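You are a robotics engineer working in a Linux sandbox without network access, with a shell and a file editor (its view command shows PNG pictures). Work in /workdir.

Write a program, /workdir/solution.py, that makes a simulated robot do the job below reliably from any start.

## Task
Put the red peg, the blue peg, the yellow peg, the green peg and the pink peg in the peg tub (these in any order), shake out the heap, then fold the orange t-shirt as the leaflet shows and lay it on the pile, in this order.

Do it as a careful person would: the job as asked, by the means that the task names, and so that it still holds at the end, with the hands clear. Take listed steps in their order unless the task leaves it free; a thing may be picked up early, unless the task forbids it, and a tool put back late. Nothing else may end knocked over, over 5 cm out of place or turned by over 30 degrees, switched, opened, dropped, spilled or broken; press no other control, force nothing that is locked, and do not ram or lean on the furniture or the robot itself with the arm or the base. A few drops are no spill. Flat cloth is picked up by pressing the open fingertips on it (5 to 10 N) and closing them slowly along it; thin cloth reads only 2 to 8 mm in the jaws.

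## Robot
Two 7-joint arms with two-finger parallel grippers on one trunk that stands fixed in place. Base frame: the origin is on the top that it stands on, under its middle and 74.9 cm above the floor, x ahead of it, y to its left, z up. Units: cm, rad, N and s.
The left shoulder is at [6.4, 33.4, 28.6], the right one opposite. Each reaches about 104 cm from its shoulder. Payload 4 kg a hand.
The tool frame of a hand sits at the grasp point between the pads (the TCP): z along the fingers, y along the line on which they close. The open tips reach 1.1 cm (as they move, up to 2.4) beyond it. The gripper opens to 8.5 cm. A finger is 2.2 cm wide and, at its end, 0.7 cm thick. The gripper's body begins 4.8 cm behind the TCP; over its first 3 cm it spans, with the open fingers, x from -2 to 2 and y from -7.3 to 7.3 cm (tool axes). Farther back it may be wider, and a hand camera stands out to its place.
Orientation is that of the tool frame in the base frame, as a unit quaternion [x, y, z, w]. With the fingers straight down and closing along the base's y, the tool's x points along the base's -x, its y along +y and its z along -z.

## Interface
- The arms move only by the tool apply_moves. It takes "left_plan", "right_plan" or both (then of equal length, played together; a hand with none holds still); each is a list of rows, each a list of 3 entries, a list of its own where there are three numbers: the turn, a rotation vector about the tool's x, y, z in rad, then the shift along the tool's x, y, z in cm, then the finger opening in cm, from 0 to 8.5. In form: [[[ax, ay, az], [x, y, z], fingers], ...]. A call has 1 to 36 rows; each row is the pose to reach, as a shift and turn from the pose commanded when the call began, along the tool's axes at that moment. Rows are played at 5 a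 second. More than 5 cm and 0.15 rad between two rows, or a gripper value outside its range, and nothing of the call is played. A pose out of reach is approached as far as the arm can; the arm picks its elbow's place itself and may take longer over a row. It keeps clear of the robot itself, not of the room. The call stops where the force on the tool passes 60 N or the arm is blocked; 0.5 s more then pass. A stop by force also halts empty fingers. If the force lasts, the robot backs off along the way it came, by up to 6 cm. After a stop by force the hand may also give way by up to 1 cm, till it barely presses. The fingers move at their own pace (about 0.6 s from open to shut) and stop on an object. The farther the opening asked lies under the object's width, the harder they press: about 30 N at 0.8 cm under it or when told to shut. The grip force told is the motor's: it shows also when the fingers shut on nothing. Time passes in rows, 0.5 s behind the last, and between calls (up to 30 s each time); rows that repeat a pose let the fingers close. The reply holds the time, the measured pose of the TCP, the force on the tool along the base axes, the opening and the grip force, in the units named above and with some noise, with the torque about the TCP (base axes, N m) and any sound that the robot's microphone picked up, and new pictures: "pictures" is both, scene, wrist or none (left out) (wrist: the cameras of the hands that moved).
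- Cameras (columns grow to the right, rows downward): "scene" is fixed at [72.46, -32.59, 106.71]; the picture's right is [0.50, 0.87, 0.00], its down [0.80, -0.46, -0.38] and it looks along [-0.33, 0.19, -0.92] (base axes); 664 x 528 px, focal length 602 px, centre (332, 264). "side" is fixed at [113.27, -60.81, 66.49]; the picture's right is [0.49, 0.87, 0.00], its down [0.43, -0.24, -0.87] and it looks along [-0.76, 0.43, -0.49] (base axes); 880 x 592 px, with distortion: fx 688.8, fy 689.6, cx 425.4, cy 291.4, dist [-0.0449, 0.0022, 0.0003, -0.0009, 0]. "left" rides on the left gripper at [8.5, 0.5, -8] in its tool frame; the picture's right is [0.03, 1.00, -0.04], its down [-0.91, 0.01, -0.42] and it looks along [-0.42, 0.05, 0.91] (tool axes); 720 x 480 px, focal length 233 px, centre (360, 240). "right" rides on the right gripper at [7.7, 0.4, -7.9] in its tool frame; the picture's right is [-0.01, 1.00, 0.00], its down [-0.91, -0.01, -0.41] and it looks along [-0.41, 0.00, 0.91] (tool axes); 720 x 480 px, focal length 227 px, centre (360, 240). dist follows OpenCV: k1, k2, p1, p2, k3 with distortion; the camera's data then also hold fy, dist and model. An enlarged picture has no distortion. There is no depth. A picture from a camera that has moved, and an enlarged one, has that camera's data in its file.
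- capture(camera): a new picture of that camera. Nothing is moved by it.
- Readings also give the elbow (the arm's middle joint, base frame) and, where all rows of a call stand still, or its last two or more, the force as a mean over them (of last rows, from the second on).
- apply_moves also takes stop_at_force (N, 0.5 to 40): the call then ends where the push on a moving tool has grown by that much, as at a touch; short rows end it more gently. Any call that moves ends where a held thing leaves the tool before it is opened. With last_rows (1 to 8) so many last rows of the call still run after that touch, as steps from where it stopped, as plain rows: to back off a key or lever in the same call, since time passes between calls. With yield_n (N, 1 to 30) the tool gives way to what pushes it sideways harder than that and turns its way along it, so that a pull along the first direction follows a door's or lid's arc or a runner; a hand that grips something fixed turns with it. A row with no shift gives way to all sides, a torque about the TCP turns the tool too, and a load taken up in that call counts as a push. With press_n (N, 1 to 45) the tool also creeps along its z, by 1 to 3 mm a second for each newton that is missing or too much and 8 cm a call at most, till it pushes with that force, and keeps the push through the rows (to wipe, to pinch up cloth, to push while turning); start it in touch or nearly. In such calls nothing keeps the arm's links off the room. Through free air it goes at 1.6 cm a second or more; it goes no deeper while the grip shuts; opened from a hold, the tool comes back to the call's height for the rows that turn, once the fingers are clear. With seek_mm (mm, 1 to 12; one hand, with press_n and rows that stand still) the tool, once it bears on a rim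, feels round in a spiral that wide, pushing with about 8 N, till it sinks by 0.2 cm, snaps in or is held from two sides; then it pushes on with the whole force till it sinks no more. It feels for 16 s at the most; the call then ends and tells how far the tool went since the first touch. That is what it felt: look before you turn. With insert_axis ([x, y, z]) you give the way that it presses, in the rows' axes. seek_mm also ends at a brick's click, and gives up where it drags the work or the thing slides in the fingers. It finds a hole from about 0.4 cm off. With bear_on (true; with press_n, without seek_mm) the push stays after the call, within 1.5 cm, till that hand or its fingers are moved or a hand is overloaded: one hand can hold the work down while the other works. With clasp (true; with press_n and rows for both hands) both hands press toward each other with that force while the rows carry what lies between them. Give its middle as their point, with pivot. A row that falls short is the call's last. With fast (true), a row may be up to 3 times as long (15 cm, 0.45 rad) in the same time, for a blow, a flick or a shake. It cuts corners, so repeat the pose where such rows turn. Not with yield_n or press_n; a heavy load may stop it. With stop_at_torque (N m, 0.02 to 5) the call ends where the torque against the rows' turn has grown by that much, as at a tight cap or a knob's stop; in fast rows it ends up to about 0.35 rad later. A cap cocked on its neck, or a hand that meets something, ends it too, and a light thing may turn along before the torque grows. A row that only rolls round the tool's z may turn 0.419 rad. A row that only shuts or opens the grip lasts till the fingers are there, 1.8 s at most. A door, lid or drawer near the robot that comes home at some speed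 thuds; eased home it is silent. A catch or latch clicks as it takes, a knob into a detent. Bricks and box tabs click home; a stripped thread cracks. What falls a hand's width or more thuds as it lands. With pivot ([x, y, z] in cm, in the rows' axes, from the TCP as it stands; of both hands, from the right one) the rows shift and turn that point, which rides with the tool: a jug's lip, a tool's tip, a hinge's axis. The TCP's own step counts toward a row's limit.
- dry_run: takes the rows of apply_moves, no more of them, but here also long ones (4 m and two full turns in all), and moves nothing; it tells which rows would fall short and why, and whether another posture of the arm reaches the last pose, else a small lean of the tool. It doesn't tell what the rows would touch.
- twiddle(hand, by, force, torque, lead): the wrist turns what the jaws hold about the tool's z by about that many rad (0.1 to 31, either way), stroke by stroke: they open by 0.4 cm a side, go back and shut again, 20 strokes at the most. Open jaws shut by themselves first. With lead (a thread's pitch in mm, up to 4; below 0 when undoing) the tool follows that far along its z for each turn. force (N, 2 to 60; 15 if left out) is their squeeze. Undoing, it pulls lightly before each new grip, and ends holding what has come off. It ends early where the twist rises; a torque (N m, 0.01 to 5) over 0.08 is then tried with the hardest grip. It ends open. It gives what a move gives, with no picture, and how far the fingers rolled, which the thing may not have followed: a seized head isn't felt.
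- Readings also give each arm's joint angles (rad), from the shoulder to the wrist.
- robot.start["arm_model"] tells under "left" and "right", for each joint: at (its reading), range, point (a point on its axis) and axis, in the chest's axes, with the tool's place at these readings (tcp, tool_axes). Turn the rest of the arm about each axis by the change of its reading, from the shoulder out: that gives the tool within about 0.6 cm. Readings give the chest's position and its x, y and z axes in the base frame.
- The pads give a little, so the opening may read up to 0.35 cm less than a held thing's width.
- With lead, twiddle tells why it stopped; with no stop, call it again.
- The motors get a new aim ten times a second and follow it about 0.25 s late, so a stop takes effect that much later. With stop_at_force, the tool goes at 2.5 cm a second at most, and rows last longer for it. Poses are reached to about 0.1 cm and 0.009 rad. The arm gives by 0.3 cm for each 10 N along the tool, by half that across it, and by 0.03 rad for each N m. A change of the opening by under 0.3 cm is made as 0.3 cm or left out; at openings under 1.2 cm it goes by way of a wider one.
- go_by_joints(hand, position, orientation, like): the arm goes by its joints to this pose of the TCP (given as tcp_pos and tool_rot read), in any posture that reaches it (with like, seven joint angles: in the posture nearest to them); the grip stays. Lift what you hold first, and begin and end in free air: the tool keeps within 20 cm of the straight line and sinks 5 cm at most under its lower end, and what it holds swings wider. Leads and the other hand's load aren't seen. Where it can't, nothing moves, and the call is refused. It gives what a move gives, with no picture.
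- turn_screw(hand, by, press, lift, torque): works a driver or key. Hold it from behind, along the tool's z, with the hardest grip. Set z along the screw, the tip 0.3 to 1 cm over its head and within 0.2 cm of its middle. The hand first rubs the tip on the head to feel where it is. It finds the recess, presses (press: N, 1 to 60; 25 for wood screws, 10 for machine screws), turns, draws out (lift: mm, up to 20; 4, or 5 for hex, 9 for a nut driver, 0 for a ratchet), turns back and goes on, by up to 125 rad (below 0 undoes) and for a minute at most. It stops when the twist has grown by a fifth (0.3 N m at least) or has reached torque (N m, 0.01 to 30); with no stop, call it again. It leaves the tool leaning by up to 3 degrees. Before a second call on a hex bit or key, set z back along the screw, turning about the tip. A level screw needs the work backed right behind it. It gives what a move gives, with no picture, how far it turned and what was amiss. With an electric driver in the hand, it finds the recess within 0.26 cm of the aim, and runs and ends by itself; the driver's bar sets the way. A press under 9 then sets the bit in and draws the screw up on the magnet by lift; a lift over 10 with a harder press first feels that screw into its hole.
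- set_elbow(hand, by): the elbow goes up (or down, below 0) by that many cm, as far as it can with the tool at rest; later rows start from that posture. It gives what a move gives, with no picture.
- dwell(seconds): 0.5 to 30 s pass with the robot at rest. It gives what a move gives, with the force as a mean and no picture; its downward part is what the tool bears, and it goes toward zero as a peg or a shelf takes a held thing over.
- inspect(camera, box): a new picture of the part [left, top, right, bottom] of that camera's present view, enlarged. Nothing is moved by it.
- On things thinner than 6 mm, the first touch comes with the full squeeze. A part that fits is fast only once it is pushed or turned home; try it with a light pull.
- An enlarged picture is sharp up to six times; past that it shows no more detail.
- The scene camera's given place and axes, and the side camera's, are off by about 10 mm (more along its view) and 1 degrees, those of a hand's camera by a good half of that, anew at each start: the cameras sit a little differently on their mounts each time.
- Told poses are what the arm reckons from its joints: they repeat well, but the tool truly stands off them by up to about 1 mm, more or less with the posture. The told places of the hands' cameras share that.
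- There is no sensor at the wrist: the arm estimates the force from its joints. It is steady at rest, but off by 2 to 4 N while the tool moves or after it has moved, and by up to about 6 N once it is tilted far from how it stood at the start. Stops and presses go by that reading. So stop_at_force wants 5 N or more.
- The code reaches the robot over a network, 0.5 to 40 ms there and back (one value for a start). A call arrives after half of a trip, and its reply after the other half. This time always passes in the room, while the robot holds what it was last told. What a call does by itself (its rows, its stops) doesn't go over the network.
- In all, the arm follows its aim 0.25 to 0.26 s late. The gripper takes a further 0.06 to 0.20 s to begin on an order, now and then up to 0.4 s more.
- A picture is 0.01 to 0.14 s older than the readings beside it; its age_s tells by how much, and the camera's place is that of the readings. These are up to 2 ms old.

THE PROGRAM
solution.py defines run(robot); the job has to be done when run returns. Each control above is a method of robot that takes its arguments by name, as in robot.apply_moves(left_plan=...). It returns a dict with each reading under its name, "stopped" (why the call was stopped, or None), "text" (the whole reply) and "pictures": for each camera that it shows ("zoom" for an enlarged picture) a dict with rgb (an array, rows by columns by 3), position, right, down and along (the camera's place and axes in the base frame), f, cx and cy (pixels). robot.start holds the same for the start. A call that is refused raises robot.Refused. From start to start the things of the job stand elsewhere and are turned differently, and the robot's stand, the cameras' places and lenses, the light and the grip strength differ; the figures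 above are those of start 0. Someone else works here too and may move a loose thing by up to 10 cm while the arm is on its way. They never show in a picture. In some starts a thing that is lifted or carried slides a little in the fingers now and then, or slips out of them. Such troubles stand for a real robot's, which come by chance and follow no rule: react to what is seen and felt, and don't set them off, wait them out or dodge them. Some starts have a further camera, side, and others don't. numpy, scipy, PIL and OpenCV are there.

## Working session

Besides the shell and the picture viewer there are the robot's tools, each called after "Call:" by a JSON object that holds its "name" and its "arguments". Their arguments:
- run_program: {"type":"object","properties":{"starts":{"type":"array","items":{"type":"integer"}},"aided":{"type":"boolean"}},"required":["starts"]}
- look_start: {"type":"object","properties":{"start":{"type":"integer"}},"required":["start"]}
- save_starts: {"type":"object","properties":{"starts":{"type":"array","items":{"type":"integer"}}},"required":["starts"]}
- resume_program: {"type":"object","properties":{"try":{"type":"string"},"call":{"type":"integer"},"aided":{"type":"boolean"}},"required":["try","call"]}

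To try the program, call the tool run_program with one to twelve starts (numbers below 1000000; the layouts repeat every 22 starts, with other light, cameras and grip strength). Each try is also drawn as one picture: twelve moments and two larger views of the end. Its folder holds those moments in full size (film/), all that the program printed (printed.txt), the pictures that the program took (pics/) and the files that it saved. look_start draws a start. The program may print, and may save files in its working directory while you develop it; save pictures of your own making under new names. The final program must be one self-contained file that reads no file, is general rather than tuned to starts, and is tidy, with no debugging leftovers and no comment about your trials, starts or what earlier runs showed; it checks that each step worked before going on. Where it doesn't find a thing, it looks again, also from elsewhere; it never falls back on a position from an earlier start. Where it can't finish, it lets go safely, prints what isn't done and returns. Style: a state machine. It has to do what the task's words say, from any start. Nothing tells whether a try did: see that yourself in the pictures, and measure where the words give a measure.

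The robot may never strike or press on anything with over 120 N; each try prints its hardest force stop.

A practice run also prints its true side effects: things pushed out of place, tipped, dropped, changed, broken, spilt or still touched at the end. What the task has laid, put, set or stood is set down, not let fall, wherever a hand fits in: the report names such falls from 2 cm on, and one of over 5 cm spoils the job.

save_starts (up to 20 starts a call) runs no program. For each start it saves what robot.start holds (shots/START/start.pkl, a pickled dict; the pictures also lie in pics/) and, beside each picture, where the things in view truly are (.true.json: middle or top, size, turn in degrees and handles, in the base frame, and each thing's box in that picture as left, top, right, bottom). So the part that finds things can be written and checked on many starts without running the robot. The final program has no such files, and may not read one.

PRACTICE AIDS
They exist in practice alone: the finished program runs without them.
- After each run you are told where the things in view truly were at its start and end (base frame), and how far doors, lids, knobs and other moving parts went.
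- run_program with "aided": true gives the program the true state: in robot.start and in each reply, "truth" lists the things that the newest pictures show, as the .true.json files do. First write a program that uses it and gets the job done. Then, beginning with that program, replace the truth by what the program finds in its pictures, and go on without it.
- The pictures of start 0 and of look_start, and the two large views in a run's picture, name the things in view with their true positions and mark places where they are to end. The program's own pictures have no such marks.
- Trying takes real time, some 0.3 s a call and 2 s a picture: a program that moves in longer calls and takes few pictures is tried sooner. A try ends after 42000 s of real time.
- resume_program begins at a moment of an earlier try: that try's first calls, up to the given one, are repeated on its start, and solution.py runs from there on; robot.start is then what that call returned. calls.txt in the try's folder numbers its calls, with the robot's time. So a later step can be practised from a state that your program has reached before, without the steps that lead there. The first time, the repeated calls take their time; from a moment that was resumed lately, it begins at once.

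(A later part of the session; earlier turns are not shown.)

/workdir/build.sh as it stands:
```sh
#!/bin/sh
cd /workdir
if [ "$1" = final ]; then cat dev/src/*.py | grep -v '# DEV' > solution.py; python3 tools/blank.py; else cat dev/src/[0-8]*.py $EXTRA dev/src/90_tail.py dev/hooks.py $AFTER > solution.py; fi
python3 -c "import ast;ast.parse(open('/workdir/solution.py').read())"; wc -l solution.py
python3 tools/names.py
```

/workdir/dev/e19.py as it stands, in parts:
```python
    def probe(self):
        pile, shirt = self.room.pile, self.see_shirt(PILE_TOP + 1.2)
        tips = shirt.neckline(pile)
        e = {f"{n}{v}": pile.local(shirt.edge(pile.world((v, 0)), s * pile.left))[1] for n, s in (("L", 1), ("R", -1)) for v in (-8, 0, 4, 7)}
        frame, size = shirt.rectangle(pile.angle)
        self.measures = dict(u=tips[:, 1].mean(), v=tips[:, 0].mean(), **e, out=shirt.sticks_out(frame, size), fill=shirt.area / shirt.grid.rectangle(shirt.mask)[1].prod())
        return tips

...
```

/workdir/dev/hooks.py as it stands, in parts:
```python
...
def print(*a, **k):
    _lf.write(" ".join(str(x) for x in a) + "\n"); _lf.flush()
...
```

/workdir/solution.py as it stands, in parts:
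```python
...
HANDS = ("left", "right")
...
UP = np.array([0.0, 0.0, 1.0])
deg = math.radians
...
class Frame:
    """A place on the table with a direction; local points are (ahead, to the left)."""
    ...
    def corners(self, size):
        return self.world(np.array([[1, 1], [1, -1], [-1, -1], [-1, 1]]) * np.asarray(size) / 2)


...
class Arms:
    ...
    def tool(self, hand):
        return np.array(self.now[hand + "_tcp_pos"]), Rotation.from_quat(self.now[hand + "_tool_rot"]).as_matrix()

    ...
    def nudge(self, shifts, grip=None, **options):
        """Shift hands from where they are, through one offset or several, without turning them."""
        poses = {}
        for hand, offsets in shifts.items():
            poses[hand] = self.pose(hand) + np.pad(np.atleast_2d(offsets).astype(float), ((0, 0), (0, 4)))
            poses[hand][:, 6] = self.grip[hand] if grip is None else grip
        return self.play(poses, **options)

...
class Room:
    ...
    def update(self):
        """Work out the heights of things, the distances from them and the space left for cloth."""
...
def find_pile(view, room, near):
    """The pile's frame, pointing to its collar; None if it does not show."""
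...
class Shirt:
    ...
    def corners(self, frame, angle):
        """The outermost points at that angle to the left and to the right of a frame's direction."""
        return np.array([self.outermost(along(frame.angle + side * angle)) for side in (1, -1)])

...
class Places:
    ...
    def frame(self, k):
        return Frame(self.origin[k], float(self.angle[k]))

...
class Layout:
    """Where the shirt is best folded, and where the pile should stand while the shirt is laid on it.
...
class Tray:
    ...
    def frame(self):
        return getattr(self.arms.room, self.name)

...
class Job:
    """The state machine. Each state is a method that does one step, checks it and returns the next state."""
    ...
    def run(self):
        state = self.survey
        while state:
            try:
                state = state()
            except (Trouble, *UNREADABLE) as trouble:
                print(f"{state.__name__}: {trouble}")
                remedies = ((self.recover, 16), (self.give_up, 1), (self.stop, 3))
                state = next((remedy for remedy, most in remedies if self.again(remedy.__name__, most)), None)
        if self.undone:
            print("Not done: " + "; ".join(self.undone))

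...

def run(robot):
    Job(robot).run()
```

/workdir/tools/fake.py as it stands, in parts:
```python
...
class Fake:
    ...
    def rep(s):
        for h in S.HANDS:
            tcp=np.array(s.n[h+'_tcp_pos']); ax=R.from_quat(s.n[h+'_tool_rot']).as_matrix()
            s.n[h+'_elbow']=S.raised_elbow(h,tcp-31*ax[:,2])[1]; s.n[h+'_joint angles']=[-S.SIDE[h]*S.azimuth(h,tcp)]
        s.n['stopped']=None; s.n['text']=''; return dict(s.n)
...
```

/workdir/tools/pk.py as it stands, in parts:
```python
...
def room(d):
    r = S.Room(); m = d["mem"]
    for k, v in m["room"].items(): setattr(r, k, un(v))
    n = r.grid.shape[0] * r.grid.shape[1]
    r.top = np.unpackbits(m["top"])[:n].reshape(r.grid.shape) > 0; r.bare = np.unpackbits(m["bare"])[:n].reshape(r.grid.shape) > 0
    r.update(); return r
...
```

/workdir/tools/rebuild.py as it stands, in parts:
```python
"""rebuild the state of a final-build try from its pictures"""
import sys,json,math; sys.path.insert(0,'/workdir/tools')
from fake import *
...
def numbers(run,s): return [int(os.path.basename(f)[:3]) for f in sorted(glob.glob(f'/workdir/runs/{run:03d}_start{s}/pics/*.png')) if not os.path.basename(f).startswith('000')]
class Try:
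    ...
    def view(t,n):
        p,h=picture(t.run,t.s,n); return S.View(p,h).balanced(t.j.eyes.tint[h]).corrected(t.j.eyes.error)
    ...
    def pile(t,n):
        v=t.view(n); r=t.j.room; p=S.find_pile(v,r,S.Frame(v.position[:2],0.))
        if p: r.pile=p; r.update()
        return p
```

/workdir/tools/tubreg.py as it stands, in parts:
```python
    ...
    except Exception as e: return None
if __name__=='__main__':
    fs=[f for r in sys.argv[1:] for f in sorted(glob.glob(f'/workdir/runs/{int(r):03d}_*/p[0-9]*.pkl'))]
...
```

View /workdir/view/b.png

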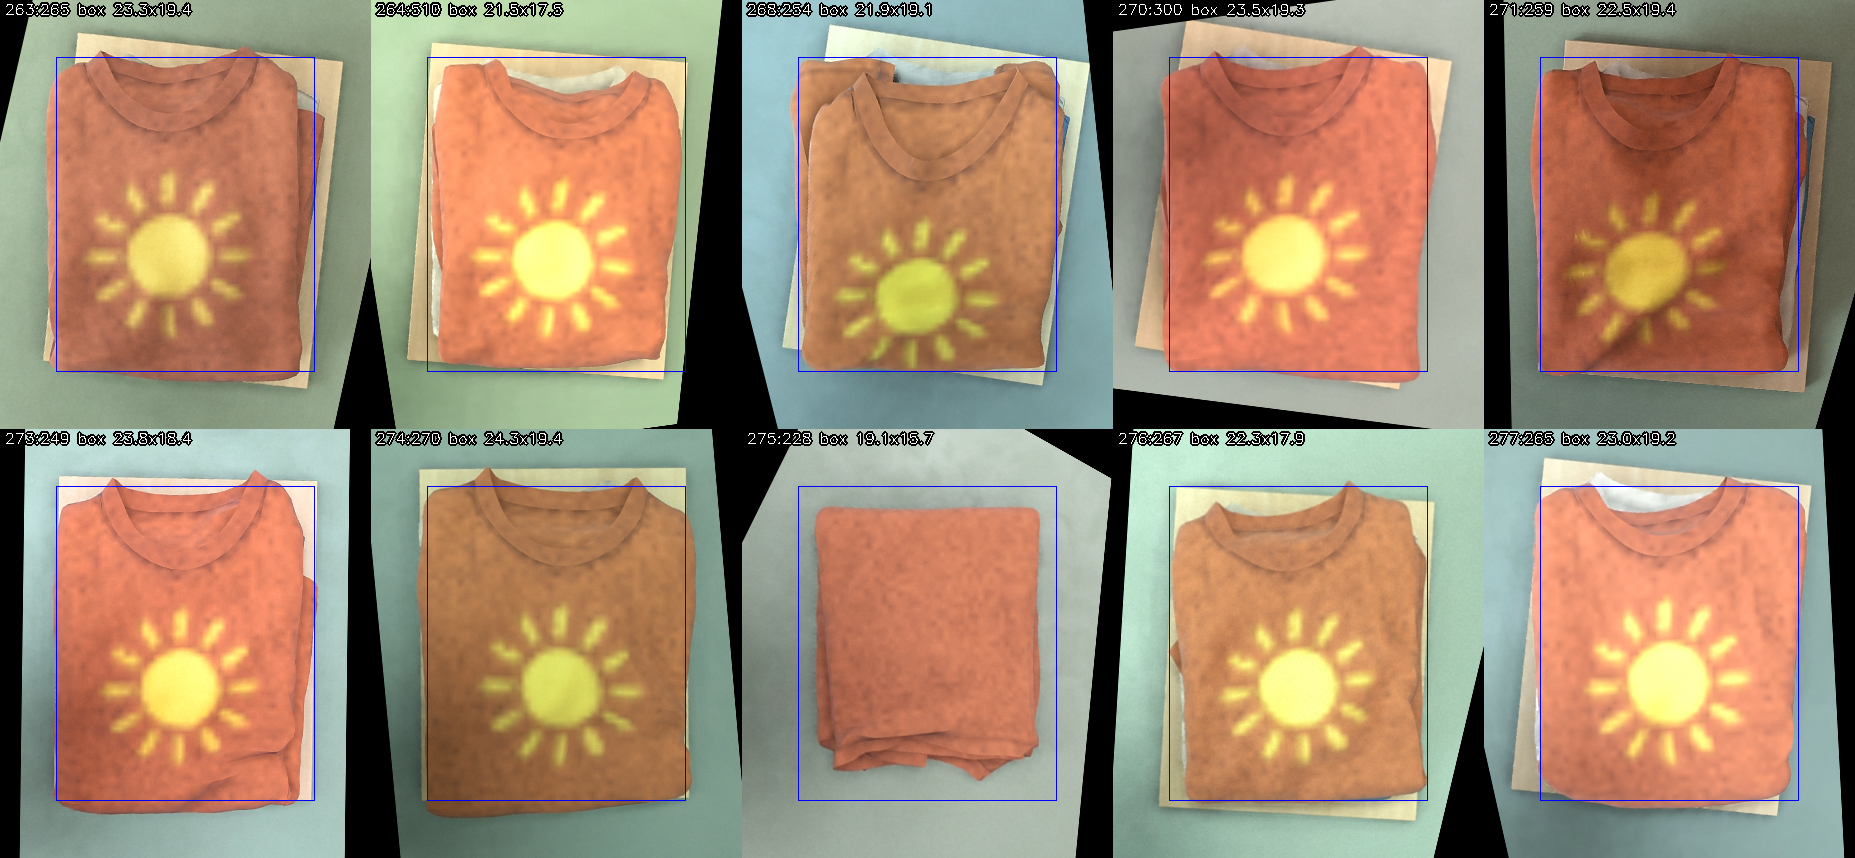

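```bash
cd /workdir && python3 - <<'E'
import sys; sys.path.insert(0,'tools'); from ed import F
with F('10') as f:
    f.rep('''    def call(self, control, **arguments):
        try:
''','''    def call(self, control, **arguments):
        if control in ("apply_moves", "go_by_joints"):
            self.pressing = {}
        try:
''')
    f.rep('''            self.now = reply
        if control in ("apply_moves", "go_by_joints"):
            self.pressing = {}
''','''            self.now = reply
''')
E
./build.sh final && cp solution.py bak/final48.py && diff bak/final47.py solution.py
cat > /tmp/mk.py <<'E'
import sys,zlib,base64; sys.path.insert(0,'/workdir/tools')
from rebuild import *
t=Try(59,275,0.0); j=t.j; r=j.room; n=numbers(59,275)[-1]
p=S.find_pile(t.view(n),r,r.pile); r.pile=p or r.pile; r.update(); print('pile',r.pile.origin.round(1),round(math.degrees(r.pile.angle)))
d={k:(("F",v.origin,v.angle) if isinstance(v,S.Frame) else v) for k,v in vars(r).items() if k in("table","leaflet","pile","board","tub","heap","top","bare")}
def plain(v):
    if isinstance(v,np.ndarray): return {"A":v.tolist(),"T":str(v.dtype)}
    if isinstance(v,dict): return {k:plain(x) for k,x in v.items()}
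    if isinstance(v,(tuple,list)): return [plain(x) for x in v]
    return v.item() if isinstance(v,np.generic) else v
blob=base64.b64encode(zlib.compress(json.dumps(plain([d,j.eyes.tint,j.eyes.error])).encode())).decode()
open('/tmp/probe.py','w').write(open('/workdir/bak/final48.py').read()+f'''

def run(robot):
    import json, zlib, base64
    print(robot.start["text"])
    d, tint, error = json.loads(zlib.decompress(base64.b64decode("{blob}")), object_hook=lambda o: np.array(o["A"], o["T"]) if "A" in o else o)
    job = Job(robot); job.eyes.tint, job.eyes.error = tint, error
    for k, v in d.items(): setattr(job.room, k, Frame(v[1], v[2]) if isinstance(v, list) else v)
    job.room.update(); job.layout = Layout(job.room, job.pile); job.pile.home = job.room.pile
    job.frame = Frame(np.array([53.7, -15.6]), deg(-77)); job.laid = job.frame.corners((32, 28))
    job.visits.update({{"fold": 1, "shake out": 1}}); job.undone = job.undone[2:]; job.fallback = job.check_packet
    def refused():
        job.arms.pressing = {{h: Rotation.from_rotvec([0, 0, 0.2]).as_matrix() @ job.arms.tool(h)[1] for h in HANDS}}
        job.arms.nudge({{h: 0.1 * UP for h in HANDS}})
        return job.recover
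    job.survey = refused; job.take_back = job.shake_out = job.stop
    call = job.arms.call
    def capped(control, **kw):
        if job.arms.now.get("t", 0) > 545: raise RuntimeError("time cap of the probe")
        return call(control, **kw)
    job.arms.call = capped
    try: job.run()
    except RuntimeError as e: print(e, job.undone)
''')
ns={'__name__':'__main__'}; exec(open('/tmp/probe.py').read().replace('try: job.run()','try: print("set up", job.room.pile)').replace('print(robot.start["text"])','pass'),ns); ns['run'](Fake())
E
timeout 150 python3 /tmp/mk.py
```

```text
2411 solution.py
undefined spot pt 680
284a285,286
>         if control in ("apply_moves", "go_by_joints"):
>             self.pressing = {}
291,292d292
<         if control in ("apply_moves", "go_by_joints"):
<             self.pressing = {}
pile [ 91.4 -18.1] 115
set up Frame(origin=array([ 91.40785547, -18.09527894]), angle=2.007128639793479)
```

```bash
cd /workdir && cp /tmp/probe.py solution.py
```

```text
(no output)
```

Call:
{"name": "resume_program", "arguments": {"try": "059_start275", "call": 199}}

```text
start 275: the program ran to its end; ended at 543 s after 87 calls; force stops 0; side effects: none; picture: runs/060_start275/film.png
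truly, at the start (base frame, cm): red peg middle [13.2, -18.8, 0.5], turned 103.0 degrees; peg tub inside top [24.8, -9.1, 1.2], turned 3.0 degrees; blue peg middle [25.3, -20.3, 1.4], turned 91.0 degrees; yellow peg middle [30.7, -20.6, 1.4], turned 94.0 degrees; green peg middle [22.1, -30.4, 1.4], turned 87.0 degrees; pink peg middle [30.3, -33.7, 1.4], turned -150.0 degrees; orange t-shirt middle [61.8, 0.4, 3.0], its own corners (two of the hem, then the upper outer ends) [[62.8, -7.5, 0.0], [61.5, -0.3, 0.0], [71.3, 6.0, 0.0], [54.5, -5.7, 0.0]], the middle of its top edge [63.5, 8.9, 0.4], 21% lying open; peg tub middle [24.8, -9.1, 2.6], turned 3.0 degrees; folding leaflet middle [58.7, 27.9, 13.1], turned -3.0 degrees
truly, at the end (base frame, cm): red peg middle [25.0, -8.7, 1.8], turned 90.0 degrees; peg tub inside top [24.8, -9.1, 1.2], turned 3.0 degrees; blue peg middle [28.7, -8.7, 1.8], turned 92.0 degrees; yellow peg middle [21.3, -9.0, 1.8], turned 93.0 degrees; green peg middle [23.3, -9.3, 1.8], turned 94.0 degrees; pink peg middle [27.2, -9.1, 1.9], turned -87.0 degrees; orange t-shirt middle [90.8, -19.0, 6.3], its own corners (two of the hem, then the upper outer ends) [[82.8, -13.7, 5.4], [90.7, -10.4, 5.6], [86.5, -13.0, 6.1], [84.3, -18.3, 7.3]], the middle of its top edge [84.6, -9.5, 5.1], 28% lying open; folding leaflet middle [58.7, 27.9, 13.1], turned -3.0 degrees
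t: 368.1
left_tcp_pos: [78.39, -9.26, 2.3]
left_tool_rot: [0.812, -0.51, 0.185, -0.213]
left_wrist_force: [-5.5, 11.4, 5.4]
left_moment: [0.27, -0.01, 0.09]
left_opening: 0.0
left_grasp_force: 24.6
left_joint angles: [0.695, 1.546, 0.01, 0.066, 0.49, 1.232, 0.33]
left_elbow: [38.6, 6.49, 29.6]
left hand out of reach, approached as far as the arm can: row 1 (row 1: joint 4 at its end (1 is at the shoulder); short by 0.0 cm and 0.0 rad)
right_tcp_pos: [89.52, -34.98, 2.45]
right_tool_rot: [0.802, -0.525, 0.209, -0.195]
right_wrist_force: [5.4, -8.9, -2.1]
right_moment: [-0.55, -0.4, -0.49]
right_opening: 0.0
right_grasp_force: 21.2
right_joint angles: [-0.098, 1.215, -0.068, 0.855, -0.162, 0.517, -0.948]
right_elbow: [45.21, -37.4, 43.32]
left joints allow a turn about the tool's z of: [2.618, -3.491]
right joints allow a turn about the tool's z of: [2.443, -4.538]
chest position: [0.0, -0.01, 28.58]
chest axes: [[1.0, 0.0, 0.0001], [0.0, 1.0, 0.0], [-0.0001, 0.0, 1.0]]
refused: apply_moves was refused: row 1 steps farther than a row can; nothing moved
```

```bash
cd /workdir && cp bak/final48.py solution.py; python3 -m py_compile solution.py; tail -5 solution.py; grep -c -E "DEV|base64|probe|open\(" solution.py; ls runs | tail -1
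```

```text
        return then


def run(robot):
    Job(robot).run()
0
060_start275
```

```bash
cd /workdir; cmp solution.py bak/final48.py && echo "solution.py = final48"; diff runs/059_start263/solution.py solution.py; python3 tools/endm.py 60; N=1 python3 /tmp/ends2.py 60
```

```text
solution.py = final48
284a285,286
>         if control in ("apply_moves", "go_by_joints"):
>             self.pressing = {}
291,292d292
<         if control in ("apply_moves", "go_by_joints"):
<             self.pressing = {}
275 size [23.  18.2] out 0.3 collar 0.8 fill 0.89 at [ 79.  -11.8] 295 eye [-0.  0.] 46
/workdir/view/b.png (429, 371, 3)
```

View /workdir/view/b.png

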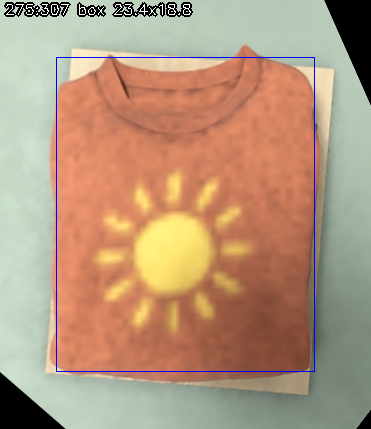

